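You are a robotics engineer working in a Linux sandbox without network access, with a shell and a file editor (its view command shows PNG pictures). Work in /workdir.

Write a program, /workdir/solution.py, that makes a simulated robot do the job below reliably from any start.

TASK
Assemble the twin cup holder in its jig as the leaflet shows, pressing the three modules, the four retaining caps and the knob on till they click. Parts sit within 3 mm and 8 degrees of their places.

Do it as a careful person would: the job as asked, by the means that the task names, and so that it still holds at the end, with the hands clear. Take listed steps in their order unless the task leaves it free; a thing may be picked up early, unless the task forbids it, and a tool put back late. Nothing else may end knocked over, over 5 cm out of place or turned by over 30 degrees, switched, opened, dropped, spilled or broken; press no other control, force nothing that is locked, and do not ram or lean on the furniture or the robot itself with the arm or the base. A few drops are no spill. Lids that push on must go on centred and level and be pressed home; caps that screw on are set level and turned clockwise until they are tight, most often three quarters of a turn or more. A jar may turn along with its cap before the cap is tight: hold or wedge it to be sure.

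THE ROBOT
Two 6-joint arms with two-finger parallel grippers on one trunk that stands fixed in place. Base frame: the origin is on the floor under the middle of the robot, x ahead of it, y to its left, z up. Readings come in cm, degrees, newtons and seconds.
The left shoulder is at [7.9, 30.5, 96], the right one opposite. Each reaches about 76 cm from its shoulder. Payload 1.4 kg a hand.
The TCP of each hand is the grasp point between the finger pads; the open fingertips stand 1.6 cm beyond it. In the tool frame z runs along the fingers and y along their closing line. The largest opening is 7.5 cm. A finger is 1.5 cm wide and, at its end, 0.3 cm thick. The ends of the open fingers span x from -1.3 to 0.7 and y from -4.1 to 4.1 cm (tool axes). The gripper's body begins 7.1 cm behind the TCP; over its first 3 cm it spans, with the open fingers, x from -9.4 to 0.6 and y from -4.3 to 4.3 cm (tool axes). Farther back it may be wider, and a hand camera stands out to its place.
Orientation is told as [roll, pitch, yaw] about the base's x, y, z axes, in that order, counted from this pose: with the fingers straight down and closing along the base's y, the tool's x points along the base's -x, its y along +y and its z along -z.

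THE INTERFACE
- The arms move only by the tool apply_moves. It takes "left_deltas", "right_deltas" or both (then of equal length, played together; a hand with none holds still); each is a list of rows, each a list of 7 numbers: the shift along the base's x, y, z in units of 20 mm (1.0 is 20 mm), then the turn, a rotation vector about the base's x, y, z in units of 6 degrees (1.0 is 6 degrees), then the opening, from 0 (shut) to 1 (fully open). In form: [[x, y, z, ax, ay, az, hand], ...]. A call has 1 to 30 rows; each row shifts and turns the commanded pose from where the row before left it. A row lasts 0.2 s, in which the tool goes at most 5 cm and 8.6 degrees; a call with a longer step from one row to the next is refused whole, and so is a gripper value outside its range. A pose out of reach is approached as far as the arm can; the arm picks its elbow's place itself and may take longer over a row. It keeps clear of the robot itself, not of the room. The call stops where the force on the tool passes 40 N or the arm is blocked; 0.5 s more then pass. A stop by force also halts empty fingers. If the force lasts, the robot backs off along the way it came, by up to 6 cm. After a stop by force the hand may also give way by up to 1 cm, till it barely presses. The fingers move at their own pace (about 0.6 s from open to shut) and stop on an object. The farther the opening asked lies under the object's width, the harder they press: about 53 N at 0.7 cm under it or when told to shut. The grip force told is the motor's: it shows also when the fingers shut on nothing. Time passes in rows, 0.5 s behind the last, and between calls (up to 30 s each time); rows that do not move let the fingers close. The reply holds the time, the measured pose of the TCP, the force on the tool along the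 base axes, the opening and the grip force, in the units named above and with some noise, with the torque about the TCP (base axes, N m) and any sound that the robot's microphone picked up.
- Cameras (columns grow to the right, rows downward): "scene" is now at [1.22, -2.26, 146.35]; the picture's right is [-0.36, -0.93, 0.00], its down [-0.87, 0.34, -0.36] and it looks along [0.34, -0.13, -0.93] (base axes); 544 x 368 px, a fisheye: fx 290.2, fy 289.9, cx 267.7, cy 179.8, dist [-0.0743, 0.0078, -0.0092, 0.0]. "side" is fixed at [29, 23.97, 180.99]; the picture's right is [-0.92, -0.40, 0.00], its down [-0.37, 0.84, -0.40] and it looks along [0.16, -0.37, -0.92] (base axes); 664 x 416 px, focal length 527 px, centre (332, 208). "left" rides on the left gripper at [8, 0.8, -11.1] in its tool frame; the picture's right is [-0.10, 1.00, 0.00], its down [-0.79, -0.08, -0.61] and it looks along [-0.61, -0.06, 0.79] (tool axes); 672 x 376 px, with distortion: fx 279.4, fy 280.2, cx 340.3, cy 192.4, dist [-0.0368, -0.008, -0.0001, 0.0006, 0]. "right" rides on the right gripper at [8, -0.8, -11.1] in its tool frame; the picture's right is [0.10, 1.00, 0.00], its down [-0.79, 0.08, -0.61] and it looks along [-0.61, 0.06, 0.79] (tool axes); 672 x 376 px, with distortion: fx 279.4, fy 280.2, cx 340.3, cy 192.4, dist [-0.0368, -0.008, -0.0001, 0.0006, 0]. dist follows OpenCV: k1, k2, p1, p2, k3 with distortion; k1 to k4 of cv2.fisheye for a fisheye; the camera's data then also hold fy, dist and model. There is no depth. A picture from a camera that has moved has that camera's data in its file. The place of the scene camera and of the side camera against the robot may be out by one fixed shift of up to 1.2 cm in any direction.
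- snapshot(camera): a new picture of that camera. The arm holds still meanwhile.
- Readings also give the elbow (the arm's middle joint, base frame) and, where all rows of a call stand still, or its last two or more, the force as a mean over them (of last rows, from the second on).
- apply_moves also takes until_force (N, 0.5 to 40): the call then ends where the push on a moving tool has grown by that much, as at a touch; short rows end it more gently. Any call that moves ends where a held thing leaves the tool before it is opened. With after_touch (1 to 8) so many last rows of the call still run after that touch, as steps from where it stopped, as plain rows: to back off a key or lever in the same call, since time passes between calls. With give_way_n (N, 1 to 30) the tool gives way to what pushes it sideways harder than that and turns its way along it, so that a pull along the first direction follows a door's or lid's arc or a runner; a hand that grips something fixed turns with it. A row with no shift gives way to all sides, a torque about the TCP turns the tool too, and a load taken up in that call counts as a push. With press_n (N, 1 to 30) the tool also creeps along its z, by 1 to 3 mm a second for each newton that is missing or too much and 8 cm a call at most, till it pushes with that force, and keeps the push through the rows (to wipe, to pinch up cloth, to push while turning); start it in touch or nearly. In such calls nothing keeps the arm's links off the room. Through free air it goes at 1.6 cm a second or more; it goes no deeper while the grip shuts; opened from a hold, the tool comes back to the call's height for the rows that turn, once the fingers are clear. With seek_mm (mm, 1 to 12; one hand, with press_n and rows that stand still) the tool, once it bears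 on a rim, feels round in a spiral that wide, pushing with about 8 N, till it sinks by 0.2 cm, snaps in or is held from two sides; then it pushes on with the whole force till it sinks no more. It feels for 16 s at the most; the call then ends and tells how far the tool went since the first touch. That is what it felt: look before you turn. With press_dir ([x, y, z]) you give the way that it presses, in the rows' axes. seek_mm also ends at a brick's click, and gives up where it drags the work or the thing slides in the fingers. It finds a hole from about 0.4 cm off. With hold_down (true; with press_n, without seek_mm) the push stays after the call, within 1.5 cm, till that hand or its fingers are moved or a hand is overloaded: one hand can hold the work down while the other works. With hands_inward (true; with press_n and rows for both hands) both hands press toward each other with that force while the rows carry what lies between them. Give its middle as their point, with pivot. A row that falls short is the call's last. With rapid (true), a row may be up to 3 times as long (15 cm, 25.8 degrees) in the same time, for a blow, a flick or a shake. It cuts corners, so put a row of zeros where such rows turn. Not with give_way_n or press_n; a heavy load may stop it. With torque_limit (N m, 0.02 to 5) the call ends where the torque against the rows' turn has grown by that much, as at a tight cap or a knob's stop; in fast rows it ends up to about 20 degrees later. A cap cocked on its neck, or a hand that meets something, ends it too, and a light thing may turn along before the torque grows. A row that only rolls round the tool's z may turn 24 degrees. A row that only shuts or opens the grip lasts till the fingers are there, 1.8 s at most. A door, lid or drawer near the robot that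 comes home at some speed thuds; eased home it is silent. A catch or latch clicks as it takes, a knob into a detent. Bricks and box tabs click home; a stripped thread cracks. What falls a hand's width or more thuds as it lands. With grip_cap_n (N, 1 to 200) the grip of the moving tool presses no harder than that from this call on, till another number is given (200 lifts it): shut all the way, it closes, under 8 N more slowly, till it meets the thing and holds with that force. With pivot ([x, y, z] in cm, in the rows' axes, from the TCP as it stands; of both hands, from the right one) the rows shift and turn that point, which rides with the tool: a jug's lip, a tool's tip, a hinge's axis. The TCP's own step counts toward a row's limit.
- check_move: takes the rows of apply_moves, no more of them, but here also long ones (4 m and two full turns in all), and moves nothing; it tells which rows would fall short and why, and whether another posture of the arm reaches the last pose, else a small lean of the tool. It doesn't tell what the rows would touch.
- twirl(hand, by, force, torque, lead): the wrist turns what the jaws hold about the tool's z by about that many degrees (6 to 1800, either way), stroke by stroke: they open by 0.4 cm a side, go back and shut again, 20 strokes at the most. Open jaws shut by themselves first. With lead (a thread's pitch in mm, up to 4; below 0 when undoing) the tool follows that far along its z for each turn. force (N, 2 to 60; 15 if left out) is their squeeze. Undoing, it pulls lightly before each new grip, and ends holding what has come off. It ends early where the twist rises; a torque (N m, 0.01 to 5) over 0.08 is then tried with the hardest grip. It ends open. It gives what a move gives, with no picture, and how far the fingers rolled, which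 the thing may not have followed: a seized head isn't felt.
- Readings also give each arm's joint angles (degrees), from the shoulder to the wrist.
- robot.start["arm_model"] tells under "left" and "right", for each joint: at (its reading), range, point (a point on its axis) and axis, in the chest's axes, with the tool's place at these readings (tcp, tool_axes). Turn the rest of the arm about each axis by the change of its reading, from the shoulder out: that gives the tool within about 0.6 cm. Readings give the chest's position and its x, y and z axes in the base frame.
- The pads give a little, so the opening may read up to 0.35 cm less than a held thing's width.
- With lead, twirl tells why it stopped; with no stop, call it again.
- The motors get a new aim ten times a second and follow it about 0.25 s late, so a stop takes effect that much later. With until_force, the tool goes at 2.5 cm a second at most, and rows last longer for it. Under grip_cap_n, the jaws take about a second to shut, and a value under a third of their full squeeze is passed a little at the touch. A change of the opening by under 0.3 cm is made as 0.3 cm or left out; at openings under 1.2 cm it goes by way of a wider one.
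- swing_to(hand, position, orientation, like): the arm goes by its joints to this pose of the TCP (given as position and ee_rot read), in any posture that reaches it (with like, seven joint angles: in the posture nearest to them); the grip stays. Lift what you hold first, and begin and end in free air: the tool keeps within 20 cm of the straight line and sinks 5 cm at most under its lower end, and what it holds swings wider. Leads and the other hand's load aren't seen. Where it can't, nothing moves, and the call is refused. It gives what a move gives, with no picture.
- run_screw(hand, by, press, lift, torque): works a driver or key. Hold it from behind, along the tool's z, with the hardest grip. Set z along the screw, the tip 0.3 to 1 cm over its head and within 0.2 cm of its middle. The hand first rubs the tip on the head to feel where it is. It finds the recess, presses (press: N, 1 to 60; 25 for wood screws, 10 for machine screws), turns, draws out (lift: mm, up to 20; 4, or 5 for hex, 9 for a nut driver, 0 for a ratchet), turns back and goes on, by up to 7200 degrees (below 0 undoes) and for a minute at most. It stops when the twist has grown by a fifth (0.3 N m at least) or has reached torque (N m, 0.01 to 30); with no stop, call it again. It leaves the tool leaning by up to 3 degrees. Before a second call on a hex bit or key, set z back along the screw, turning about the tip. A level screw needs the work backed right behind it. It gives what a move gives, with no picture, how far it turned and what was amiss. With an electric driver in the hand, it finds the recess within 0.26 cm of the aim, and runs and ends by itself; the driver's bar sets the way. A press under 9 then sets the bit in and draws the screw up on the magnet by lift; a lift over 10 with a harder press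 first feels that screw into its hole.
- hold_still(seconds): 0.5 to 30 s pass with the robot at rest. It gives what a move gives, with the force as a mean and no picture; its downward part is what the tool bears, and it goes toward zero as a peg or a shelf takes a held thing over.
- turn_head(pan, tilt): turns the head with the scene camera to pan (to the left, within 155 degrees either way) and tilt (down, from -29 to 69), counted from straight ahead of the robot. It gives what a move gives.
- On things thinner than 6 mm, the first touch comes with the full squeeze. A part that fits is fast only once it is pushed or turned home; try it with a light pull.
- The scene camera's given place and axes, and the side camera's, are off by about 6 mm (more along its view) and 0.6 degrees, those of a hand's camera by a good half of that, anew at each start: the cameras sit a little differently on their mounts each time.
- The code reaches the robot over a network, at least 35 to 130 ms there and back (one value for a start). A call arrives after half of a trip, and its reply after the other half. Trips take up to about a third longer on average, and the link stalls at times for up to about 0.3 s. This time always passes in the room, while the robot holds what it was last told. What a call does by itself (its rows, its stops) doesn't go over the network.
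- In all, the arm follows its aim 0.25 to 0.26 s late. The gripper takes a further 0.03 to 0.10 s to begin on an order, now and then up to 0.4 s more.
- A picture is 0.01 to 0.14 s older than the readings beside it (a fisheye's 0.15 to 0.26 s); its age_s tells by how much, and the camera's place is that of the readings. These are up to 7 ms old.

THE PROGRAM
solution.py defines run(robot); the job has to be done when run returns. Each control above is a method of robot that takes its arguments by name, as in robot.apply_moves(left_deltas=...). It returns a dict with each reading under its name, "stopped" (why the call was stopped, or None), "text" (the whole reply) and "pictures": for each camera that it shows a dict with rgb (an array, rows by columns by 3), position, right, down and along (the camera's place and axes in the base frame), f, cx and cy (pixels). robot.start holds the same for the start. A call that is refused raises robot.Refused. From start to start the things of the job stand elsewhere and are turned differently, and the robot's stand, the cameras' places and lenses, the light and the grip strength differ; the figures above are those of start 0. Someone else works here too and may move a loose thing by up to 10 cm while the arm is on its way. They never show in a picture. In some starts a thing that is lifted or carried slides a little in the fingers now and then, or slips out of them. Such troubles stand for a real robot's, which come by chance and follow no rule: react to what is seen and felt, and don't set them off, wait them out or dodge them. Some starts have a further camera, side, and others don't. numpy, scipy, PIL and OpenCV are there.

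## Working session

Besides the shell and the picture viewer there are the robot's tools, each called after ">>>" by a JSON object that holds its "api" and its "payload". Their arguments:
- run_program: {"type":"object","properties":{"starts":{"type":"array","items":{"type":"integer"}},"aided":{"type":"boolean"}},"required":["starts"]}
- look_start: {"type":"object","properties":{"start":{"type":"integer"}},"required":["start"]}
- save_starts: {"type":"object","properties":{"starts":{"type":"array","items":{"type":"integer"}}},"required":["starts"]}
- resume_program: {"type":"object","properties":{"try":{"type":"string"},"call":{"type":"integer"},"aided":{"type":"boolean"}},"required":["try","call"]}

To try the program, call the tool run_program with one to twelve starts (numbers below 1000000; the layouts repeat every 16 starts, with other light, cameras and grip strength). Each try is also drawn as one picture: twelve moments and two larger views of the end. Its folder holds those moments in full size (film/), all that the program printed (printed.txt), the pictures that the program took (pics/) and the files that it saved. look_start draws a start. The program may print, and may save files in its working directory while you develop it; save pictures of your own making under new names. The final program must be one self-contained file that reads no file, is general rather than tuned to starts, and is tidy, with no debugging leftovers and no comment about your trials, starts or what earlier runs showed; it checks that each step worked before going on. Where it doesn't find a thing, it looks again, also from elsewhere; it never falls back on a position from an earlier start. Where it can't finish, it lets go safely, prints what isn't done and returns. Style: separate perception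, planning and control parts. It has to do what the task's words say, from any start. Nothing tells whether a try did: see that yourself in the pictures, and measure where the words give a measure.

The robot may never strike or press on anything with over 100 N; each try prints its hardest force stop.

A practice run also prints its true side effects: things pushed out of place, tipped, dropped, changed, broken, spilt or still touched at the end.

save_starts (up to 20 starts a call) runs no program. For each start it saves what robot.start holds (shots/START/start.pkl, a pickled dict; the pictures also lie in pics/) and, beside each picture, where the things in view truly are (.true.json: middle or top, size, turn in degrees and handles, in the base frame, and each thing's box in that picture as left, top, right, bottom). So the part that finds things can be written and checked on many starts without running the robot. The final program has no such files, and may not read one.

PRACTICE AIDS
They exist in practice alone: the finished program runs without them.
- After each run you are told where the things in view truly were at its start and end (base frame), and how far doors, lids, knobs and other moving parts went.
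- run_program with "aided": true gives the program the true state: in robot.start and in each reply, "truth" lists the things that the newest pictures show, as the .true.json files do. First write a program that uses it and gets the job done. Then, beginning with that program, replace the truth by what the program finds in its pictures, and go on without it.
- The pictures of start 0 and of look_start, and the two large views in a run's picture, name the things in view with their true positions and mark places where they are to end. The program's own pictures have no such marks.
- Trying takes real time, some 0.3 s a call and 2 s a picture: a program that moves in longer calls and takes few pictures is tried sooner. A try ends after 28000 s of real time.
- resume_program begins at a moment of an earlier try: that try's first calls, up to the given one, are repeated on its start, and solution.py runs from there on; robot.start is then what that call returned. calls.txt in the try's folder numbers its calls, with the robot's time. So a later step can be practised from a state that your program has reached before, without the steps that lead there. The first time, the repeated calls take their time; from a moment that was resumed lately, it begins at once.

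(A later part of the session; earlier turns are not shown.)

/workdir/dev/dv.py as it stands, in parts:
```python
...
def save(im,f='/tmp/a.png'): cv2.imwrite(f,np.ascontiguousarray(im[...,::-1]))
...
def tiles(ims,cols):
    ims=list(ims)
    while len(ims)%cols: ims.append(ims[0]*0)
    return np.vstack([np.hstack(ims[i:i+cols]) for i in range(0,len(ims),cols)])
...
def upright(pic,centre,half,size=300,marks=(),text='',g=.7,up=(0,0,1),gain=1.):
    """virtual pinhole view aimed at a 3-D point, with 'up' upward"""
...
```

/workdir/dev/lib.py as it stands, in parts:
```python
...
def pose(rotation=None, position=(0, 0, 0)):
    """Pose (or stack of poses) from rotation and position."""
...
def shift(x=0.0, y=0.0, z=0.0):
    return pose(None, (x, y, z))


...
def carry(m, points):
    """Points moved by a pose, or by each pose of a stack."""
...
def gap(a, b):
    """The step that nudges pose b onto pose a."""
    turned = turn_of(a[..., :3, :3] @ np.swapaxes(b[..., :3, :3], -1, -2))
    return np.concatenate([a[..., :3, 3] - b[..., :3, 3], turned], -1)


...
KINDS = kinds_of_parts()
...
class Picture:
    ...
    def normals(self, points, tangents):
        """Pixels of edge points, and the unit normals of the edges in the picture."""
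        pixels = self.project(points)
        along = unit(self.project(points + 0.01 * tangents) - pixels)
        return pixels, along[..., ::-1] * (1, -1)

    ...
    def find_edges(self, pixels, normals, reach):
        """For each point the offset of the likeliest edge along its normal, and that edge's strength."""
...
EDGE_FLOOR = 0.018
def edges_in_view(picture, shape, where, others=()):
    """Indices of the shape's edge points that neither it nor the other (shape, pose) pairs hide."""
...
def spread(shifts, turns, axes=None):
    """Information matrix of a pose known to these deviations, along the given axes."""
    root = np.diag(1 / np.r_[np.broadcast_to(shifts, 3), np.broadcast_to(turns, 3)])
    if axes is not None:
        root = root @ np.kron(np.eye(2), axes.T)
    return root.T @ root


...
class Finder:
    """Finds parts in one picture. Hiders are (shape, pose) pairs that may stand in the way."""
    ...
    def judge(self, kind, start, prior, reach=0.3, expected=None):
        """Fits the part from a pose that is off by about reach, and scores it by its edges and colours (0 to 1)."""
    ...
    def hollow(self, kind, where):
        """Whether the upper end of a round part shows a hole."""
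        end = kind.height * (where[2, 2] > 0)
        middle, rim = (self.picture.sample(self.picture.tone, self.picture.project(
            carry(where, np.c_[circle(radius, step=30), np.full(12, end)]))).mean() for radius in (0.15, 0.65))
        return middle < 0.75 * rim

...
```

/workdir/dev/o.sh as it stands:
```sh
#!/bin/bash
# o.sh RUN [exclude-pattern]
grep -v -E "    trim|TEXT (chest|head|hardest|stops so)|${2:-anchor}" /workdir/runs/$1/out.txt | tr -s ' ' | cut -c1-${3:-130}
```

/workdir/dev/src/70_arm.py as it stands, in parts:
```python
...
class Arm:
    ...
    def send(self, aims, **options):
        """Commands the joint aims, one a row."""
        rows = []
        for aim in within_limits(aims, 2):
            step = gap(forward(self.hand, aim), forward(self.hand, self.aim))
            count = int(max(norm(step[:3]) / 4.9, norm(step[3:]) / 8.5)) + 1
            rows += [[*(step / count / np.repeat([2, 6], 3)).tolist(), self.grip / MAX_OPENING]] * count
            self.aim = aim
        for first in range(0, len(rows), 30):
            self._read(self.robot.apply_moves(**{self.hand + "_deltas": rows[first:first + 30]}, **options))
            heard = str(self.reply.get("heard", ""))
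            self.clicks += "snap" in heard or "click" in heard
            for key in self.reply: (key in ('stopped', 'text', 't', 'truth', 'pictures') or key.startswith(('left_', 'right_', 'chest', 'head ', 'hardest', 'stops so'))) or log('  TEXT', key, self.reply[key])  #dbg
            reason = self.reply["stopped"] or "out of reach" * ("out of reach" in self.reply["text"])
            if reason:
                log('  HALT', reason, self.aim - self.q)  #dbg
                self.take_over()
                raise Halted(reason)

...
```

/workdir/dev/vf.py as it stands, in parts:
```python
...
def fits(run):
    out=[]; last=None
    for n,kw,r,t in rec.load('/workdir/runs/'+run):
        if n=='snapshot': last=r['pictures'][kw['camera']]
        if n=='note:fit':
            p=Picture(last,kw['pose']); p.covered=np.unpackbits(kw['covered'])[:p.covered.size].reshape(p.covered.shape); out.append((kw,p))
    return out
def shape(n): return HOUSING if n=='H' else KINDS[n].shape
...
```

>>> {"api": "run_program", "payload": {"starts": [0,1,2,6,8,10], "aided": true}}

```text
start 0: the program ran to its end; ended at 443 s after 286 calls; force stops 1, the hardest at 40 N; side effects: none; picture: runs/018_start0/film.png
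truly, at the start (base frame, cm): blue well mat middle [41.3, 3.1, 74.4], turned 157.0 degrees; white light ring middle [59.1, 2.6, 74.4], turned 18.0 degrees; blue well mat middle [44.0, 15.5, 74.4], turned 63.0 degrees; white light ring middle [65.6, -39.3, 74.4], turned 86.0 degrees; orange grip finger middle [38.9, -21.6, 75.4], turned 28.0 degrees; orange grip finger middle [69.2, 7.1, 75.4], turned 62.0 degrees; orange grip finger middle [51.4, 11.9, 75.4], turned -92.0 degrees; orange grip finger middle [70.3, -1.2, 75.4], turned 152.0 degrees; orange grip finger middle [50.3, 7.5, 75.4], turned -14.0 degrees; orange grip finger middle [62.9, 13.5, 75.4], turned 179.0 degrees; black trim bezel middle [67.0, -17.5, 74.4], turned -90.0 degrees; black charger module middle [55.8, -44.2, 75.0], turned 15.0 degrees; yellow lamp module middle [47.7, -41.3, 74.7], turned -141.0 degrees; green dimmer module middle [38.2, -29.1, 74.9], turned -49.0 degrees; silver dimmer knob middle [35.8, -34.9, 74.7], turned -1.0 degrees; white retaining cap middle [35.6, -39.1, 74.6], turned 57.0 degrees
truly, at the end (base frame, cm): blue well mat middle [41.3, 3.1, 74.4], turned 157.0 degrees; white light ring middle [59.1, 2.6, 74.4], turned 18.0 degrees; blue well mat middle [44.0, 15.5, 74.4], turned 63.0 degrees; white light ring middle [65.6, -39.3, 74.4], turned 86.0 degrees; orange grip finger middle [38.9, -21.6, 75.4], turned 28.0 degrees; orange grip finger middle [69.2, 7.1, 75.4], turned 62.0 degrees; orange grip finger middle [51.4, 11.9, 75.4], turned -92.0 degrees; orange grip finger middle [70.3, -1.2, 75.4], turned 152.0 degrees; orange grip finger middle [50.3, 7.5, 75.4], turned -14.0 degrees; orange grip finger middle [62.9, 13.5, 75.4], turned 179.0 degrees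; black trim bezel middle [67.5, -22.1, 74.4], turned -90.0 degrees; black charger module middle [46.4, -17.5, 79.9], turned -90.0 degrees; yellow lamp module middle [50.4, -17.5, 79.3], turned 90.0 degrees; green dimmer module middle [54.4, -17.5, 80.2], turned -90.0 degrees; silver dimmer knob middle [35.8, -34.9, 74.7], turned -1.0 degrees; white retaining cap middle [35.6, -39.1, 74.6], turned 57.0 degrees
^^^^^^
  File "solution.py", line 1643, in turned
    by_angle = values.reshape(*values.shape[:-1], -1, round(360 / ANGLE_STEP))
ValueError: cannot reshape array of size 0 into shape (0,2,newaxis,72)

start 1: the program ran to its end; ended at 199 s after 117 calls; force stops 0; side effects: none; picture: runs/018_start1/film.png
truly, at the start (base frame, cm): blue well mat middle [52.7, 19.7, 74.4], turned -85.0 degrees; white light ring middle [68.5, 12.0, 74.4], turned -90.0 degrees; blue well mat middle [42.3, 11.9, 74.4], turned 90.0 degrees; white light ring middle [65.6, -27.3, 74.4], turned 68.0 degrees; orange grip finger middle [41.3, -2.7, 75.4], turned -108.0 degrees; orange grip finger middle [35.4, -4.4, 75.4], turned -163.0 degrees; orange grip finger middle [75.5, 7.9, 75.4], turned -80.0 degrees; orange grip finger middle [69.3, 23.7, 75.4], turned 29.0 degrees; orange grip finger middle [35.2, 23.7, 75.4], turned 108.0 degrees; orange grip finger middle [60.9, 25.9, 75.4], turned -124.0 degrees; black trim bezel middle [66.3, -7.3, 74.4], turned -96.0 degrees; black charger module middle [37.8, -21.5, 75.0], turned -143.0 degrees; yellow lamp module middle [41.8, -7.8, 74.7], turned -59.0 degrees; green dimmer module middle [49.6, -25.7, 74.9], turned 59.0 degrees; silver dimmer knob middle [52.4, -37.9, 74.7], turned -86.0 degrees;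 white retaining cap middle [44.6, -26.1, 74.6], turned 121.0 degrees
truly, at the end (base frame, cm): blue well mat middle [52.7, 19.7, 74.4], turned -85.0 degrees; white light ring middle [68.5, 12.0, 74.4], turned -90.0 degrees; blue well mat middle [42.3, 11.9, 74.4], turned 90.0 degrees; white light ring middle [65.6, -27.3, 74.4], turned 68.0 degrees; orange grip finger middle [41.3, -2.7, 75.4], turned -108.0 degrees; orange grip finger middle [35.4, -4.4, 75.4], turned -163.0 degrees; orange grip finger middle [75.5, 7.9, 75.4], turned -80.0 degrees; orange grip finger middle [69.3, 23.7, 75.4], turned 29.0 degrees; orange grip finger middle [35.2, 23.7, 75.4], turned 108.0 degrees; orange grip finger middle [60.9, 25.9, 75.4], turned -124.0 degrees; black trim bezel middle [66.3, -7.3, 74.4], turned -96.0 degrees; black charger module middle [37.8, -21.5, 75.0], turned -143.0 degrees; yellow lamp module middle [41.8, -7.8, 74.7], turned -59.0 degrees; green dimmer module middle [54.4, -7.5, 80.2], turned 90.0 degrees; silver dimmer knob middle [52.4, -37.9, 74.7], turned -86.0 degrees; white retaining cap middle [44.6, -26.1, 74.6], turned 121.0 degrees
^^^^^^
  File "solution.py", line 1643, in turned
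    by_angle = values.reshape(*values.shape[:-1], -1, round(360 / ANGLE_STEP))
ValueError: cannot reshape array of size 0 into shape (0,2,newaxis,72)

start 2: the program ran to its end; ended at 189 s after 119 calls; force stops 0; side effects: none; picture: runs/018_start2/film.png
truly, at the start (base frame, cm): blue well mat middle [54.7, 15.4, 74.4], turned 34.0 degrees; white light ring middle [55.9, 28.0, 74.4], turned 153.0 degrees; blue well mat middle [35.1, 17.3, 74.4], turned -4.0 degrees; white light ring middle [68.0, -25.7, 74.4], turned -137.0 degrees; orange grip finger middle [40.5, -3.7, 75.4], turned 103.0 degrees; orange grip finger middle [46.5, 7.7, 75.4], turned -63.0 degrees; orange grip finger middle [40.0, 10.3, 75.4], turned 68.0 degrees; orange grip finger middle [70.6, 25.8, 75.4], turned 95.0 degrees; orange grip finger middle [44.9, 12.1, 75.4], turned 101.0 degrees; orange grip finger middle [47.0, 20.0, 75.4], turned 103.0 degrees; black trim bezel middle [69.9, -5.5, 74.4], turned -92.0 degrees; black charger module middle [41.6, -37.4, 75.0], turned 168.0 degrees; yellow lamp module middle [59.0, -38.1, 74.7], turned -146.0 degrees; green dimmer module middle [56.0, -30.3, 74.9], turned -59.0 degrees; silver dimmer knob middle [47.7, -37.0, 74.7], turned -10.0 degrees; white retaining cap middle [39.8, -9.2, 74.6], turned 55.0 degrees
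truly, at the end (base frame, cm): blue well mat middle [54.7, 15.4, 74.4], turned 34.0 degrees; white light ring middle [55.9, 28.0, 74.4], turned 153.0 degrees; blue well mat middle [35.1, 17.3, 74.4], turned -4.0 degrees; white light ring middle [68.0, -25.7, 74.4], turned -137.0 degrees; orange grip finger middle [40.5, -3.7, 75.4], turned 103.0 degrees; orange grip finger middle [46.5, 7.7, 75.4], turned -63.0 degrees; orange grip finger middle [40.0, 10.3, 75.4], turned 68.0 degrees; orange grip finger middle [70.6, 25.8, 75.4], turned 95.0 degrees; orange grip finger middle [44.9, 12.1, 75.4], turned 101.0 degrees; orange grip finger middle [47.0, 20.0, 75.4], turned 103.0 degrees; black trim bezel middle [69.9, -5.5, 74.4], turned -92.0 degrees; black charger module middle [41.6, -37.4, 75.0], turned 168.0 degrees; yellow lamp module middle [50.5, -7.6, 79.3], turned 90.0 degrees; green dimmer module middle [56.0, -30.3, 74.9], turned -59.0 degrees; silver dimmer knob middle [47.7, -37.0, 74.7], turned -10.0 degrees; white retaining cap middle [39.8, -9.2, 74.6], turned 55.0 degrees
^^^^^^
  File "solution.py", line 1643, in turned
    by_angle = values.reshape(*values.shape[:-1], -1, round(360 / ANGLE_STEP))
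ValueError: cannot reshape array of size 0 into shape (0,2,newaxis,72)

start 6: the program ran to its end; ended at 66 s after 50 calls; force stops 0; side effects: none; picture: runs/018_start6/film.png
truly, at the start (base frame, cm): blue well mat middle [39.7, 9.4, 74.4], turned 21.0 degrees; white light ring middle [63.9, 6.7, 74.4], turned -122.0 degrees; blue well mat middle [54.1, 21.6, 74.4], turned -161.0 degrees; white light ring middle [67.9, -38.9, 74.4], turned -164.0 degrees; orange grip finger middle [44.5, 24.5, 75.4], turned -53.0 degrees; orange grip finger middle [79.3, 16.4, 75.4], turned -174.0 degrees; orange grip finger middle [56.7, 29.3, 75.4], turned 147.0 degrees; orange grip finger middle [47.8, 7.2, 75.4], turned -16.0 degrees; orange grip finger middle [54.6, 13.8, 75.4], turned -83.0 degrees; orange grip finger middle [72.5, 16.5, 75.4], turned 11.0 degrees; black trim bezel middle [66.1, -14.0, 74.4], turned -96.0 degrees; black charger module middle [39.6, -10.3, 75.0], turned 28.0 degrees; yellow lamp module middle [41.6, -31.4, 74.7], turned 120.0 degrees; green dimmer module middle [51.4, -37.1, 74.9], turned -135.0 degrees; silver dimmer knob middle [37.8, -26.5, 74.7], turned 71.0 degrees; white retaining cap middle [49.5, -26.8, 74.6], turned -178.0 degrees
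truly, at the end (base frame, cm): blue well mat middle [39.7, 9.4, 74.4], turned 21.0 degrees; white light ring middle [63.9, 6.7, 74.4], turned -122.0 degrees; blue well mat middle [54.1, 21.6, 74.4], turned -161.0 degrees; white light ring middle [67.9, -38.9, 74.4], turned -164.0 degrees; orange grip finger middle [44.5, 24.5, 75.4], turned -53.0 degrees; orange grip finger middle [79.3, 16.4, 75.4], turned -174.0 degrees; orange grip finger middle [56.7, 29.3, 75.4], turned 147.0 degrees; orange grip finger middle [47.8, 7.2, 75.4], turned -16.0 degrees; orange grip finger middle [54.6, 13.8, 75.4], turned -83.0 degrees; orange grip finger middle [72.5, 16.5, 75.4], turned 11.0 degrees; black trim bezel middle [66.1, -14.0, 74.4], turned -96.0 degrees; black charger module middle [39.6, -10.3, 75.0], turned 28.0 degrees; yellow lamp module middle [41.6, -31.4, 74.7], turned 120.0 degrees; green dimmer module middle [51.4, -37.1, 74.9], turned -135.0 degrees; silver dimmer knob middle [37.8, -26.5, 74.7], turned 71.0 degrees; white retaining cap middle [52.6, -31.0, 74.6], turned 48.0 degrees
^^^^^^
  File "solution.py", line 1643, in turned
    by_angle = values.reshape(*values.shape[:-1], -1, round(360 / ANGLE_STEP))
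ValueError: cannot reshape array of size 0 into shape (0,2,newaxis,72)

start 8: the program ran to its end; ended at 403 s after 258 calls; force stops 0; side effects: none; picture: runs/018_start8/film.png
truly, at the start (base frame, cm): blue well mat middle [38.6, 7.1, 74.4], turned -65.0 degrees; white light ring middle [69.1, 10.1, 74.4], turned -169.0 degrees; blue well mat middle [55.7, 7.1, 74.4], turned -65.0 degrees; white light ring middle [69.0, -32.9, 74.4], turned -81.0 degrees; orange grip finger middle [41.7, -13.2, 75.4], turned 95.0 degrees; orange grip finger middle [36.0, -0.4, 75.4], turned -2.0 degrees; orange grip finger middle [39.1, 15.0, 75.4], turned 7.0 degrees; orange grip finger middle [58.9, 18.2, 75.4], turned 16.0 degrees; orange grip finger middle [54.6, 24.2, 75.4], turned 57.0 degrees; orange grip finger middle [53.5, 17.5, 75.4], turned -11.0 degrees; black trim bezel middle [67.1, -13.2, 74.4], turned -98.0 degrees; black charger module middle [49.9, -33.4, 75.0], turned 29.0 degrees; yellow lamp module middle [76.8, -42.1, 74.7], turned -16.0 degrees; green dimmer module middle [45.2, -40.3, 74.9], turned -177.0 degrees; silver dimmer knob middle [57.2, -33.3, 74.7], turned -70.0 degrees; white retaining cap middle [35.7, -27.4, 74.6], turned 17.0 degrees
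truly, at the end (base frame, cm): blue well mat middle [38.6, 7.1, 74.4], turned -65.0 degrees; white light ring middle [69.1, 10.1, 74.4], turned -169.0 degrees; blue well mat middle [55.7, 7.1, 74.4], turned -65.0 degrees; white light ring middle [68.0, -31.6, 74.4], turned -83.0 degrees; orange grip finger middle [50.4, -22.5, 79.3], turned -91.0 degrees; orange grip finger middle [54.7, -18.3, 79.3], turned 0.0 degrees; orange grip finger middle [39.1, 15.0, 75.4], turned 7.0 degrees; orange grip finger middle [58.9, 18.2, 75.4], turned 16.0 degrees; orange grip finger middle [54.6, 24.2, 75.4], turned 57.0 degrees; orange grip finger middle [53.5, 17.5, 75.4], turned -11.0 degrees; black trim bezel middle [67.1, -13.2, 74.4], turned -98.0 degrees; black charger module middle [46.5, -12.5, 79.9], turned 90.0 degrees; yellow lamp module middle [50.5, -12.6, 79.3], turned 90.0 degrees; green dimmer module middle [45.2, -40.3, 74.9], turned -177.0 degrees; silver dimmer knob middle [57.2, -33.3, 74.7], turned -70.0 degrees; white retaining cap middle [35.7, -27.4, 74.6], turned 17.0 degrees

start 10: the program ran to its end; ended at 476 s after 312 calls; force stops 0; side effects: none; picture: runs/018_start10/film.png
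truly, at the start (base frame, cm): blue well mat middle [47.5, 2.4, 74.4], turned 110.0 degrees; white light ring middle [68.3, -4.7, 74.4], turned -99.0 degrees; blue well mat middle [57.3, -2.5, 74.4], turned -90.0 degrees; white light ring middle [71.4, -43.2, 74.4], turned -94.0 degrees; orange grip finger middle [39.7, 4.2, 75.4], turned -148.0 degrees; orange grip finger middle [42.1, -6.3, 75.4], turned 132.0 degrees; orange grip finger middle [65.4, 9.3, 75.4], turned -82.0 degrees; orange grip finger middle [36.3, -1.3, 75.4], turned 26.0 degrees; orange grip finger middle [50.5, 12.4, 75.4], turned 178.0 degrees; orange grip finger middle [35.2, 11.0, 75.4], turned -127.0 degrees; black trim bezel middle [68.7, -22.8, 74.4], turned -91.0 degrees; black charger module middle [46.7, -44.4, 75.0], turned 113.0 degrees; yellow lamp module middle [62.2, -40.2, 74.7], turned -171.0 degrees; green dimmer module middle [41.7, -50.8, 74.9], turned -10.0 degrees; silver dimmer knob middle [38.0, -41.1, 74.7], turned 168.0 degrees; white retaining cap middle [60.7, -55.3, 74.6], turned 118.0 degrees
truly, at the end (base frame, cm): blue well mat middle [47.5, 2.4, 74.4], turned 110.0 degrees; white light ring middle [68.3, -4.7, 74.4], turned -99.0 degrees; blue well mat middle [57.3, -2.5, 74.4], turned -90.0 degrees; white light ring middle [71.4, -43.2, 74.4], turned -94.0 degrees; orange grip finger middle [39.7, 4.2, 75.4], turned -148.0 degrees; orange grip finger middle [42.1, -6.3, 75.4], turned 132.0 degrees; orange grip finger middle [65.4, 9.3, 75.4], turned -82.0 degrees; orange grip finger middle [36.3, -1.3, 75.4], turned 26.0 degrees; orange grip finger middle [50.5, 12.4, 75.4], turned 178.0 degrees; orange grip finger middle [35.2, 11.0, 75.4], turned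 -127.0 degrees; black trim bezel middle [50.4, -22.5, 81.2], turned -90.0 degrees; black charger module middle [46.7, -44.4, 75.0], turned 113.0 degrees; yellow lamp module middle [50.5, -22.5, 79.3], turned -90.0 degrees; green dimmer module middle [54.4, -22.5, 80.2], turned -180.0 degrees; silver dimmer knob middle [56.2, -22.0, 82.4], turned 96.0 degrees; white retaining cap middle [60.7, -55.3, 74.6], turned 118.0 degrees
```

```bash
cd /workdir/dev; ./o.sh 018_start10 'anchor|cand| at | grip |held' 125 | grep -v "right joints"
```

```text
9 TEXT left joints allow a turn about the tool's z of [120.0, -120.0]
12 TEXT left joints allow a turn about the tool's z of [140.0, -90.0]
14 TEXT left joints allow a turn about the tool's z of [110.0, -130.0]
16 TEXT left joints allow a turn about the tool's z of [90.0, -140.0]
19 TEXT left joints allow a turn about the tool's z of [120.0, -120.0]
21 TEXT left joints allow a turn about the tool's z of [120.0, -120.0]
23 TEXT left joints allow a turn about the tool's z of [120.0, -120.0]
26 TEXT left joints allow a turn about the tool's z of [120.0, -130.0]
65 STATE 50 cpu 21.01
65 STOCK []
65 plan dimmer right lean 40 40 cost 15.21 place None .00 pad [.00 .00 1.75]
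87 locate dimmer #20 .79 .00 .30 [-.08 -.33 -.03 -.11 .19 .76]
87 plan dimmer right lean 15 15 cost 16.37 place None .00 pad [.00 .00 2.27]
95 locate dimmer #21 .85 .54 .30 [.05 .16 .05 .00 -.55 .01]
114 set [-.14 -.06 -.11 .15 .23 .05]
117 plan dimmer right lean 25 55 cost 9.36 place None .00 pad [.00 -.00 2.25]
122 locate dimmer #24 A .90 .64 .84 [.14 -.39 -.04 .12 .02 -.02]
136 set [-.30 -.20 -.02 -.33 .71 .36]
140 plan dimmer right lean 15 15 cost .74 place 0 1.00 pad [.00 .00 1.75]
143 locate dimmer #27 A .98 .48 1.00 [-.08 -.19 -.22 -.39 -.23 .13]
160 resting -.02 -.71
172 hover [.07 -.02 .30]
174 touch [-.06 -.03 -.33]
178 stir [-.03 -.03 -.66]
179 sunk [-.05 -.01 -.88]
180 seen [.02 -.01 -.77]
180 ATTEMPT dimmer 0 True True
183 placed #38 .81 .84 80 [.01 -.01 1.25 .15 -.16 .22]
193 poke right .95 10.00 [-.17 -.01 1.10]
194 press 10 1.53 [-4.4, -1.1, 9.6] 0 [-.05 4.51 1.14 .95 .04 .10]
196 TEXT heard snap
196 press 18 .77 [2.2, .1, 19.4] 1 [-.05 6.96 2.27 1.95 .02 .11]
200 placed #41 .64 .82 73 [.01 -.01 -.05 .15 -.44 .03]
200 DONE dimmer
200 STATE 125 cpu 24.38
200 plan lamp right lean 30 30 cost 14.27 place None .00 pad [.00 .00 1.75]
205 locate lamp #42 .05 .13 .30 [.16 -.09 .04 -.00 .04 -.14]
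205 SETBACK Setback('a lamp is not where it should be')
210 plan lamp right lean 35 35 cost 14.99 place None .00 pad [.00 .00 1.75]
213 locate lamp #45 .60 1.80 .30 [-.07 -.19 .02 -.17 -.03 .43]
231 set [.04 -.01 .23 .26 -.17 .03]
234 plan lamp left lean 50 35 cost 8.69 place None .00 pad [.00 .00 2.25]
244 TEXT left joints allow a turn about the tool's z of [20.0, -220.0]
244 locate lamp #48 .99 1.19 1.00 [.17 -.47 -.08 -.03 -.20 .80]
247 TEXT left joints allow a turn about the tool's z of [20.0, -220.0]
248 TEXT left joints allow a turn about the tool's z of [20.0, -220.0]
249 TEXT left joints allow a turn about the tool's z of [20.0, -220.0]
250 TEXT left joints allow a turn about the tool's z of [20.0, -220.0]
252 TEXT left joints allow a turn about the tool's z of [20.0, -220.0]
259 TEXT left joints allow a turn about the tool's z of [220.0, -10.0]
259 TEXT left joints allow a turn about the tool's z of [220.0, -10.0]
261 TEXT left joints allow a turn about the tool's z of [220.0, -10.0]
262 TEXT left joints allow a turn about the tool's z of [220.0, -10.0]
262 set [.19 .04 -.06 .08 -.38 .26]
263 TEXT left joints allow a turn about the tool's z of [220.0, -10.0]
264 TEXT left joints allow a turn about the tool's z of [220.0, -10.0]
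266 TEXT left joints allow a turn about the tool's z of [70.0, -20.0]
266 plan lamp right lean 10 10 cost .66 place 0 1.00 pad [.00 .00 1.75]
270 TEXT left joints allow a turn about the tool's z of [120.0, -130.0]
273 locate lamp #51 A .97 1.18 1.00 [.16 .26 -.16 .09 -.17 .09]
291 resting .04 -.76
295 hover [.07 -.16 .35]
297 touch [.08 .07 -.44]
298 sunk [.02 .00 -.89]
299 seen [-.07 -.00 -.82]
299 ATTEMPT lamp 0 True True
303 placed #62 .99 1.00 58 [.02 .00 1.49 -1.18 .47 -.09]
314 poke right .21 7.50 [-.01 .21 1.07]
315 press 10 2.01 [-1.8, -1.1, 11.5] 0 [-.11 4.72 1.49 -.68 -.12 .18]
317 press 18 1.42 [-.8, -1.5, 17.0] 0 [-.11 6.26 2.85 -.48 -.17 .14]
318 TEXT heard snap
318 press 24 .75 [-.3, -.5, 23.6] 1 [-.05 8.05 3.86 -1.04 .02 .18]
322 placed #65 .73 .88 51 [-.01 .00 -.04 .17 -.16 .45]
322 DONE lamp
322 STATE 201 cpu 28.83
322 plan bezel right lean 11 11 cost 11.47 place 0 .00 pad [.00 -5.51 .63]
328 locate bezel #67 A .58 .10 .09 [-.01 -.02 -.09 .07 -.23 -.02]
350 hover [.09 .03 .26]
353 touch [.10 -.12 -.14]
357 stir [.12 -.12 -.15]
361 stir [.08 -.14 -.16]
362 seen [-.12 -.15 -.06]
362 ATTEMPT bezel 0 False False
372 hover [-.00 .06 .32]
374 touch [.04 -.11 -.36]
378 stir [.03 -.15 -.72]
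380 sunk [.06 .01 -1.87]
380 seen [.09 .03 -1.68]
380 ATTEMPT bezel 1 True True
385 placed #78 .23 .73 463 [.05 .01 .03 .15 .21 .18]
385 DONE bezel
385 STATE 245 cpu 30.54
385 plan knob right lean 15 15 cost .18 place 0 .00 pad [.00 .00 .85]
392 locate knob #80 A .68 1.00 .30 [-.47 -1.16 -.14 .19 -.52 .00]
414 resting -.27 -.68
422 hover [.01 .13 .27]
424 touch [-.08 .05 -.29]
428 stir [-.09 .10 -.60]
429 sunk [-.01 .07 -.66]
430 seen [-.06 .13 -.56]
430 ATTEMPT knob 0 True True
431 press 10 2.02 [.3, -.6, 12.1] 0 [-.12 4.80 1.64 1.83 -.10 .16]
432 press 18 1.88 [-3.3, -.5, 20.0] 0 [-.10 7.42 3.33 3.29 -.20 .18]
434 press 24 1.43 [.2, -1.1, 25.2] 0 [-.08 9.18 4.36 5.52 -.15 .09]
435 TEXT stopped in row 4 (right hand) the arm was blocked (hand on something outside); the commanded pose is now the measure
435 HALT stopped in row 4 (right hand): the arm was blocked (hand on something outside); the commanded pose is now the measur
440 placed #91 .40 .40 80 [.02 -.04 .58 .07 .32 -.00]
448 poke right 1.23 12.50 [.18 -.01 -.07]
449 press 10 2.97 [-.7, -.6, 12.5] 0 [-.05 4.69 1.66 .14 .10 .15]
450 press 18 2.90 [-1.2, -1.1, 19.8] 0 [-.06 7.39 3.36 .60 -.01 .18]
452 press 24 2.70 [-3.4, -.4, 25.9] 0 [.00 9.49 4.07 .93 -.00 .17]
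453 TEXT stopped in row 4 (right hand) the arm was blocked (hand on something outside); the commanded pose is now the measure
453 HALT stopped in row 4 (right hand): the arm was blocked (hand on something outside); the commanded pose is now the measur
456 placed #94 .42 .42 80 [-.01 .03 1.00 .07 -.23 -.00]
463 poke right 1.23 12.50 [.06 -.71 -.38]
464 press 10 2.79 [-3.7, -.3, 11.0] 0 [-.07 4.65 1.91 -.40 -.09 .21]
466 press 18 2.76 [-.3, .1, 20.0] 0 [-.12 7.41 3.20 -.19 -.25 .26]
467 press 24 2.61 [-3.1, .0, 26.0] 0 [-.07 9.12 4.59 -.44 -.23 .28]
468 press 29 2.03 [1.4, -.4, 29.8] 0 [-.16 10.17 5.68 -.03 -.06 .36]
470 TEXT stopped in row 3 (right hand) the arm was blocked (hand on something outside); the commanded pose is now the measure
470 HALT stopped in row 3 (right hand): the arm was blocked (hand on something outside); the commanded pose is now the measur
473 placed #97 .37 .38 80 [-.01 .02 .00 -.18 -.45 -.00]
473 DONE knob
473 STATE 311 cpu 31.74
476 END
```

```bash
cd /workdir/dev; sed -i "s/'hardest', 'stops so'))/'hardest', 'stops so', 'left joints', 'right joints', 'stopped'))/" src/70_arm.py; sed -i 's/stops so)/stops so|left joints|right joints|stopped)/' o.sh; grep -h HALT ../runs/018_*/out.txt | sed 's/the commanded.*measured one//'; python vf.py 018_start10:80,81,83,85,87,89,91,94 3 1 380
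```

```text
435   HALT stopped in row 3 (right hand): the force on the tool passed its limit at 40 N (the readings are from after the stop);  [-.11 7.79 4.71 -2.19 .09 -.10]
435   HALT stopped in row 4 (right hand): the arm was blocked (hand on something outside);  [-.01 12.25 5.94 5.82 -.25 .09]
453   HALT stopped in row 4 (right hand): the arm was blocked (hand on something outside);  [-.15 12.14 5.69 .16 .09 .19]
470   HALT stopped in row 3 (right hand): the arm was blocked (hand on something outside);  [-.10 14.18 5.82 -.31 -.22 .30]
```

View /tmp/a.png

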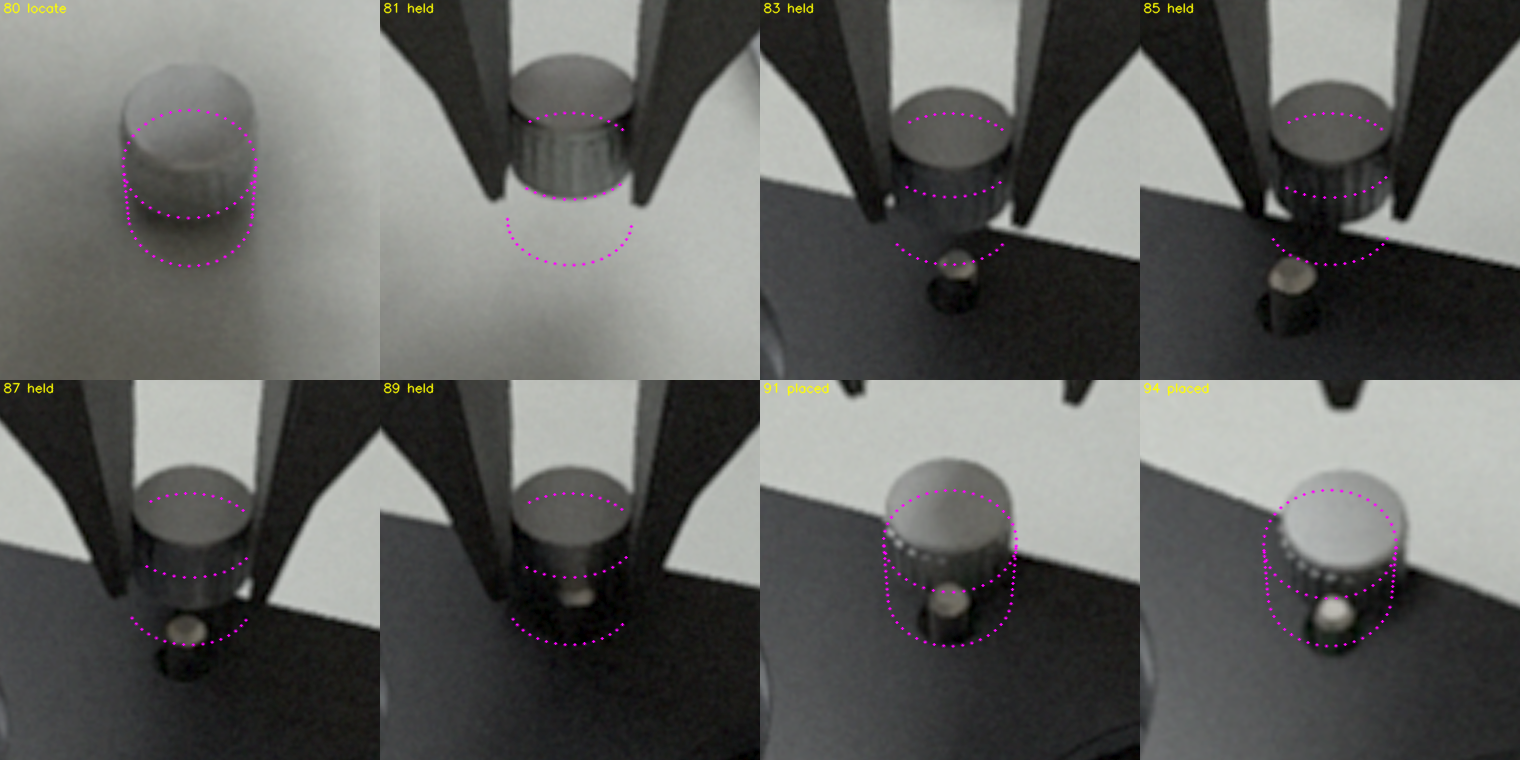

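```bash
cd /workdir/dev; cat > t1.py <<'E'
from vf import *
F=fits('018_start10'); kw,p=F[80]; K=KINDS['knob']; w=kw['bodies'][0][1]
f=Finder(p); true=shift(.47,1.16,.14)@w
ims=[]
for st in (true,w):
    s=f.judge(K,st,spread((1,1,.25),(.7,.7,12)),.4); print(s.score,s.fit.support,s.fit.count,gap(s.fit.pose,true),f.hollow(K,s.fit.pose))
    i=edges_in_view(p,K.shape,s.fit.pose); P=carry(s.fit.pose,K.shape.points[i]); px,n=p.normals(P,K.shape.tangents[i]@s.fit.pose[:3,:3].T); o,stg=p.find_edges(px,n,2)
    good=(abs(o)<.7)&(stg>EDGE_FLOOR); weak=(abs(o)<.7)&~good
    ims.append(upright(p,carry(true,K.shape.centre),2.5,500,[(P[good],(0,255,0)),(P[weak],(255,255,0)),(P[~good&~weak],(255,0,0))]))
ims.append(upright(p,carry(true,K.shape.centre),2.5,500))
save(tiles(ims,3))
E
python t1.py
```

```text
0.55 0.55 80 [-0.33 -0.41  0.08  0.1  -0.11  2.53] False
0.6419753086419753 0.6419753086419753 81 [-0.46 -1.1  -0.24  0.02 -0.49 -0.39] False
```

View /tmp/a.png

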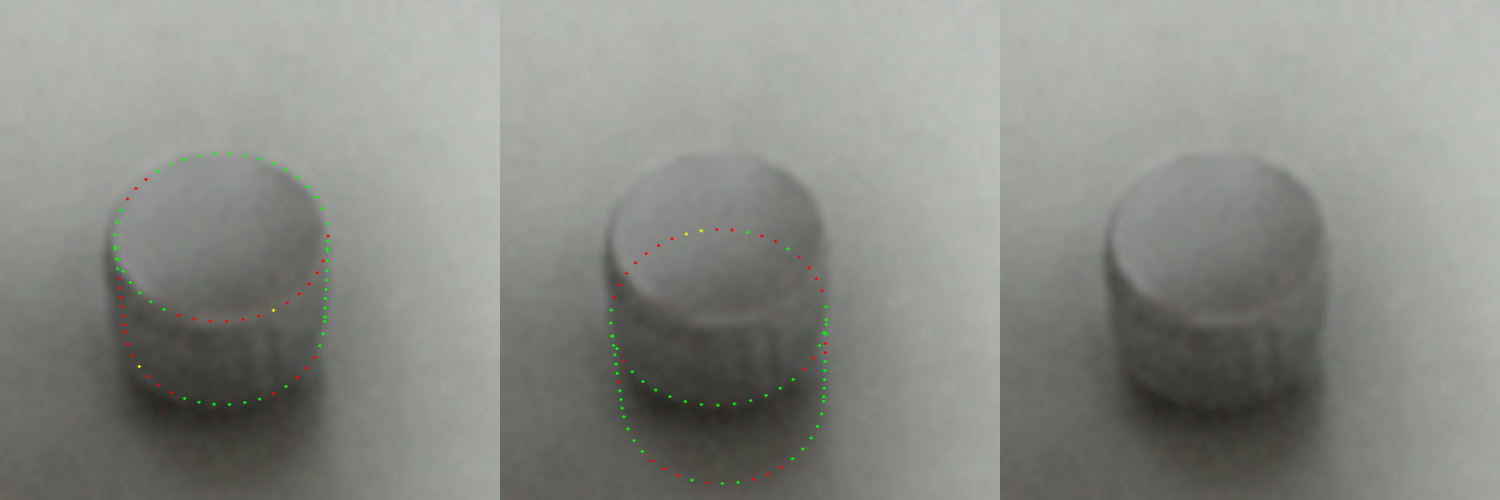

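```bash
cd /workdir/dev; cat sv.py; cp lib.py lib_old.py; time python sv.py 0 1 2 3 2>&1 | tail -12 | cut -c1-220
```

```text
from dv import *
import lib
D=pickle.load(open('d016.pkl','rb')); LAY=pickle.load(open('lay.pkl','rb'))
def pic(v):
    p=Picture(v['pic'],v['pose']); p.cover_hand(v['tool'],v['width']); return p
def survey(st):
    H,V,T=D[st]; w=World(H); S=Survey(w)
    for v in V:
        if v['tag']=='survey':
            p=pic(v); S.add(p,p.at_height(p.middle-(0,34),TABLE_Z))
    Ht=LAY[st][0]; T=[(kind_of(t['name']),carry(H@inverse(Ht),t['centre'])*[1,1,0]+[0,0,t['centre'][2]]) for t in T]
    return w,S,T
if __name__=='__main__':
    for st in map(int,sys.argv[1].split(',')):
        w,S,T=survey(st); print('start',st)
        for K in (KINDS[kind_of(k)] for k in sys.argv[2].split(',')) if len(sys.argv)>2 else sorted(KINDS.values(),key=lambda k:-k.shape.radius):
            t0=time.process_time(); C=S.candidates(K); dt=time.process_time()-t0; out=[]
            for s in C[:len(K.places)+2]:
                e=min([norm(s.middle[:2]-c[:2]) for n,c in T if n==K.name],default=99); ov=any(overlap(K,s.fit.pose,p) for p in w.parts)
                out.append(f'{s.score:.2f}'+('x' if ov else '')+(f'[{e:.1f}]' if e<2.5 else '(%.0f,%.0f)'%tuple(carry(inverse(w.housing),s.middle)[:2])))
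                if w.missing(K) and not ov and s.score>.4: w.add(Part(K,settled(K,s.fit.pose)))
            print(f' {K.name[:6]} {dt:.1f}s',*out,'MISSING' if w.missing(K) else '',end=' |')
        print()
start 0
Traceback (most recent call last):
  File "/workdir/dev/sv.py", line 16, in <module>
    for K in (KINDS[kind_of(k)] for k in sys.argv[2].split(',')) if len(sys.argv)>2 else sorted(KINDS.values(),key=lambda k:-k.shape.radius):
             ^^^^^^^^^^^^^^^^^^^^^^^^^^^^^^^^^^^^^^^^^^^^^^^^^^^^^^^^^^^^^^^^^^^^^^^^^^^^^^^^^^^^^^^^^^^^^^^^^^^^^^^^^^^^^^^^^^^^^^^^^^^^^^^
  File "/workdir/dev/sv.py", line 16, in <genexpr>
    for K in (KINDS[kind_of(k)] for k in sys.argv[2].split(',')) if len(sys.argv)>2 else sorted(KINDS.values(),key=lambda k:-k.shape.radius):
              ~~~~~^^^^^^^^^^^^
KeyError: None
real	0m1.291s
user	0m1.278s
sys	0m0.221s
```

```bash
cd /workdir/dev; for s in 0 8; do ./o.sh 018_start$s 'anchor|cand| at | grip |held| set |STATE' 115 | cut -d' ' -f2- | tr '\n' ';' | fold -w 4000; echo; done
```

```text
STOCK [];plan dimmer right lean 25 55 cost 13.67 place None .00 pad [.00 -.00 1.75];locate dimmer #22 A 1.00 .80 .30 [-.08 -.01 -.05 .33 -.12 .54];plan dimmer right lean 20 20 cost 6.57 place None .00 pad [.00 .00 1.75];locate dimmer #24 .88 .50 1.00 [-.22 .34 .12 -.48 .19 1.82];plan dimmer right lean 10 10 cost 1.32 place 0 1.00 pad [.00 .00 1.75];locate dimmer #27 A .81 .42 1.00 [-.08 .23 .03 -.26 .28 -.28];resting .03 -.93;hover [-.03 -.15 .33];touch [-.10 .02 -.25];stir [-.15 .04 -.70];sunk [-.09 .07 -.92];seen [-.02 .01 -.85];ATTEMPT dimmer 0 True True;placed #38 .65 .75 83 [-.00 -.01 1.27 .05 .12 .40];poke right 1.24 10.00 [-.09 .05 .53];press 10 1.21 [1.3, .1, 10.4] 0 [-.03 3.86 3.00 -.04 -.01 .03];TEXT heard snap;press 18 .55 [-3.2, -1.8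, 17.2] 1 [.05 6.41 3.77 .89 .04 .04];placed #41 .70 .85 73 [.01 .00 -.07 .12 -.06 .04];DONE dimmer;plan lamp right lean 0 0 cost 13.61 place None .00 pad [.00 .00 1.75];locate lamp #43 A .88 2.05 1.00 [-.00 .15 .05 .09 .47 -1.18];plan lamp right lean 50 35 cost 8.61 place None .00 pad [.00 .00 2.25];locate lamp #46 A .99 .97 1.00 [.15 .23 -.11 .50 -.39 .82];plan lamp right lean 10 10 cost .66 place 0 1.00 pad [.00 .00 1.75];locate lamp #49 A .97 .00 1.00 [.27 -.46 -.06 .24 -.29 .37];resting .02 -.77;hover [-.08 .21 .27];touch [-.08 .07 -.18];stir [-.05 .07 -.16];stir [-.09 .09 -.13];seen [.12 .17 .01];ATTEMPT lamp 0 False False;hover [-.05 .08 .42];touch [-.08 -.08 -.40];sunk [-.01 .00 -.86];seen [.02 .02 -.73];ATTEMPT lamp 1 True True;placed #64 .90 .93 83 [.00 .01 1.55 .39 -.65 .77];poke right .19 7.50 [.20 -.39 1.06];press 10 2.02 [-4.2, -1.1, 10.9] 0 [.05 4.51 1.65 -.25 -.04 .01];press 18 1.31 [1.7, .0, 17.6] 0 [-.08 5.95 3.07 .26 .12 -.03];TEXT heard snap;press 24 .50 [1.0, .3, 22.4] 1 [.03 7.70 4.23 -.53 -.12 -.01];placed #67 .69 .86 50 [-.00 -.01 -.06 -.02 -.06 .11];DONE lamp;plan charger right lean 20 20 cost 14.04 place None .00 pad [.00 .00 2.00];locate charger #68 .85 2.39 .22 [-.24 -.32 .09 .09 .23 .07];plan charger right lean 25 55 cost 8.69 place None .00 pad [.00 .00 2.00];locate charger #71 A .93 .03 1.00 [-.06 .33 -.13 .36 .17 -.26];plan charger right lean 10 10 cost .36 place 0 .50 pad [.00 .00 2.00];locate charger #74 A .68 10.03 1.00 [-.20 -.06 -.17 .20 .89 -1.46];resting -.07 -.79;hover [-.02 -.13 .32];touch [-.00 .07 -.15];stir [.05 .06 -.15];stir [.05 .06 -.17];seen [.19 .09 -.02];ATTEMPT charger 0 False False;hover [.01 -.15 .31];touch [-.01 .01 -.60];sunk [.05 -.01 -.96];seen [.05 -.01 -.84];ATTEMPT charger 1 True True;placed #89 .62 .79 121 [.01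 -.02 1.14 -1.48 -.30 .14];poke right .15 7.50 [-.07 .33 .47];press 10 2.50 [-3.9, -1.6, 11.0] 0 [.02 3.92 1.92 -.74 -.12 -.11];press 18 2.25 [-.2, .7, 18.5] 0 [.02 5.86 3.11 -.85 -.13 -.11];TEXT heard snap;placed #92 .64 .87 118 [.03 .01 -.32 -1.40 1.65 -.61];DONE charger;plan bezel right lean 8 8 cost 10.26 place 0 .00 pad [5.70 -4.87 .65];locate bezel #94 A .64 .11 .09 [.50 -4.69 -.12 -.10 -.39 -.33];CRASH File "solution.py", line 2559, in advance;arm, move = self._approach(part);~~~~~~~~~~~~~~^^^^^^;File "solution.py", line 2438, in _approach;move = plan_move(self.hands.space(part), self.world, part);File "solution.py", line 1822, in plan_move;move = Router(part.kind, space, world).first_move(part.pose, world.free_places(part.kind));File "solution.py", line 1778, in first_move;ways.append(self._via_stops(start, ways[0][0]));~~~~~~~~~~~~~~~^^^^^^^^^^^^^^^^^^^;File "solution.py", line 1756, in _via_stops;setting = np.array([Grasps.turned(taking, tilt) + .4 * tilt ** 2 for tilt in tilts]);~~~~~~~~~~~~~^^^^^^^^^^^^^^;File "solution.py", line 1643, in turned;by_angle = values.reshape(*values.shape[:-1], -1, round(360 / ANGLE_STEP));cannot reshape array of size 0 into shape (0,2,newaxis,72);;
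STOCK [];plan charger right lean 0 0 cost 12.62 place None .00 pad [.00 .00 2.00];locate charger #20 .89 .95 .02 [-.29 -.23 -.17 -.66 -.28 1.31];plan charger right lean 50 35 cost 7.59 place None .00 pad [.00 .00 2.90];locate charger #23 A .88 16.87 .97 [.01 -.40 -.13 -1.44 -.66 -1.43];plan charger right lean 10 10 cost .37 place 0 .50 pad [.00 .00 2.00];locate charger #26 A .65 9.86 1.00 [.08 .03 -.15 .21 .84 .03];resting .02 -.79;hover [-.08 .18 .41];touch [-.01 -.07 -.47];sunk [-.03 .00 -1.38];seen [-.10 -.01 -1.27];ATTEMPT charger 0 True True;placed #37 .63 .76 145 [-.01 -.02 .71 -1.60 .29 .61];poke right .22 7.50 [.04 -.38 .51];press 10 2.54 [-3.3, -1.5, 11.1] 0 [.02 4.11 1.74 -.92 -.09 .04];TEXT heard snap;press 18 1.87 [-.8, .3, 17.5] 1 [-.03 5.52 3.05 -1.22 -.32 .02];placed #40 .53 .86 120 [.02 .00 -.26 -1.44 1.23 .04];DONE charger;plan lamp right drag lean 68 68 cost 51.62 place None .00 pad [-2.75 .41 -.05];locate lamp #41 .94 1.93 .28 [-.39 -.03 -.03 -.78 -.12 -.85];on [-.11 .14 -.22 .05 .86 -.05];dragged [-6.39 5.77 -.24 -.12 -.08 -.18] [-6.47 5.85 -.00];plan lamp right lean 50 35 cost 10.52 place None .00 pad [.00 .00 2.60];locate lamp #42 .75 1.22 .30 [-.14 .04 -.00 -.04 -.12 .77];plan lamp right lean 15 15 cost .74 place 0 1.00 pad [.00 .00 1.75];locate lamp #45 A .95 .00 1.00 [.22 .03 -.04 .25 -.05 1.54];resting -.07 -.73;hover [-.01 .12 .34];touch [-.00 -.02 -.09];stir [.07 .03 -.06];stir [.12 .01 -.06];seen [.19 .06 .01];ATTEMPT lamp 0 False False;hover [-.02 .12 .28];touch [.04 -.03 -.56];sunk [-.02 -.05 -.84];seen [.04 .03 -.73];ATTEMPT lamp 1 True True;placed #60 .76 .80 82 [-.00 .01 1.54 -.24 -.42 .85];poke right .54 10.00 [.01 -.30 1.10];press 10 2.01 [-5.3, -1.6, 10.7] 0 [.01 4.41 1.98 -.39 -.12 .05];press 18 1.34 [2.0, .9, 17.6] 0 [.01 5.87 3.88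 -.23 .10 .06];TEXT heard snap;press 24 .65 [.6, -.5, 24.3] 1 [.08 8.14 4.34 -.37 -.12 -.00];placed #63 .62 .84 49 [.00 -.00 -.07 -.04 .05 .22];DONE lamp;resting -.17 -.92;hover [-1.00 1.00] [-.18 -.46 .32];touch [-.17 -.30 -.14];bias 2.30 [.17 .26 -.50];right [-.14 .21 -1.62];sunk [-.11 .05 -2.14];seen [-.04 .06 -2.05];placed #76 .89 .85 107 [.03 -.02 -.04 -.19 -.20 .87];resting -.07 -.69;hover [-1.00 1.00] [-.01 -.27 .67];touch [-.29 -.19 -.16];bias 2.30 [.20 .21 -.24];right [-.06 .15 -1.15];sunk [-.06 .14 -1.18];seen [-.03 .05 -1.15];placed #89 .88 .84 101 [.03 -.02 -.08 .12 -.26 .52];END;
```

```bash
cd /workdir/dev; sed -i 's/w.add(/w.parts.append(/' sv.py; (python sv.py 0,1,2,3,4,5,6,7 knob,cap > /tmp/old.txt 2>&1; sed 's/start/\nS/' /tmp/old.txt | tr -d '\n' | sed 's/S/\nS/g' | cut -c1-200)
```

```text
S 0 knob 1.8s 0.81[0.9] 0.72(-44,10) 0.61(22,-15)  | cap 3.9s 0.91(21,-11) 0.89(30,16) 0.89[0.9] 0.88(18,7) 0.65(16,26) 0.63(20,29)  |
S 1 knob 2.3s 0.49(-38,15) 0.47(29,-3) 0.45(0,11)  | cap 4.2s 0.93(29,-3) 0.89(7,-15) 0.86(4,-9) 0.78[0.7] 0.63(-1,28) 0.54(-23,30)  |
S 2 knob 2.1s 0.82[1.0] 0.67(-44,10) 0.53(-2,14)  | cap 4.1s 0.90[0.8] 0.87(17,3) 0.87(17,-15) 0.85(11,-13) 0.63(29,-10) 0.56(-11,25)  |
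S 3 knob 2.0s 0.84[1.9] 0.68(-44,10) 0.52(-12,-7)  | cap 4.9s 0.88[2.0] 0.88[1.4] 0.86(24,5) 0.85(18,7) 0.64x(17,20) 0.62(32,2)  |
S 4 knob 1.8s 0.77[2.3] 0.73(-44,9) 0.56(-5,22)  | cap 4.3s 0.89(-6,-9) 0.88(21,-11) 0.87[2.4] 0.82[2.4] 0.64(-31,3) 0.60(-3,-16)  |
S 5 knob 1.7s 0.65[1.1] 0.52(-0,13) 0.51(21,-0)  | cap 4.1s 0.88[0.8] 0.88(21,-15) 0.87(29,-6) 0.87(25,-10) 0.67(5,29) 0.60(21,-1)  |
S 6 knob 2.3s 0.78[0.8] 0.58(-44,10) 0.57(-9,13)  | cap 4.8s 0.90[0.8] 0.85(27,-6) 0.84[0.9] 0.84(4,-13) 0.64(12,5) 0.63(20,26)  |
S 7 knob 1.2s 0.79[0.9] 0.52(-8,26) 0.46(-9,24)  | cap 3.2s 0.88(-3,-10) 0.85[0.9] 0.59(-3,29) 0.58x(11,-10) 0.55(-7,26) 0.51(-3,27)  |
```

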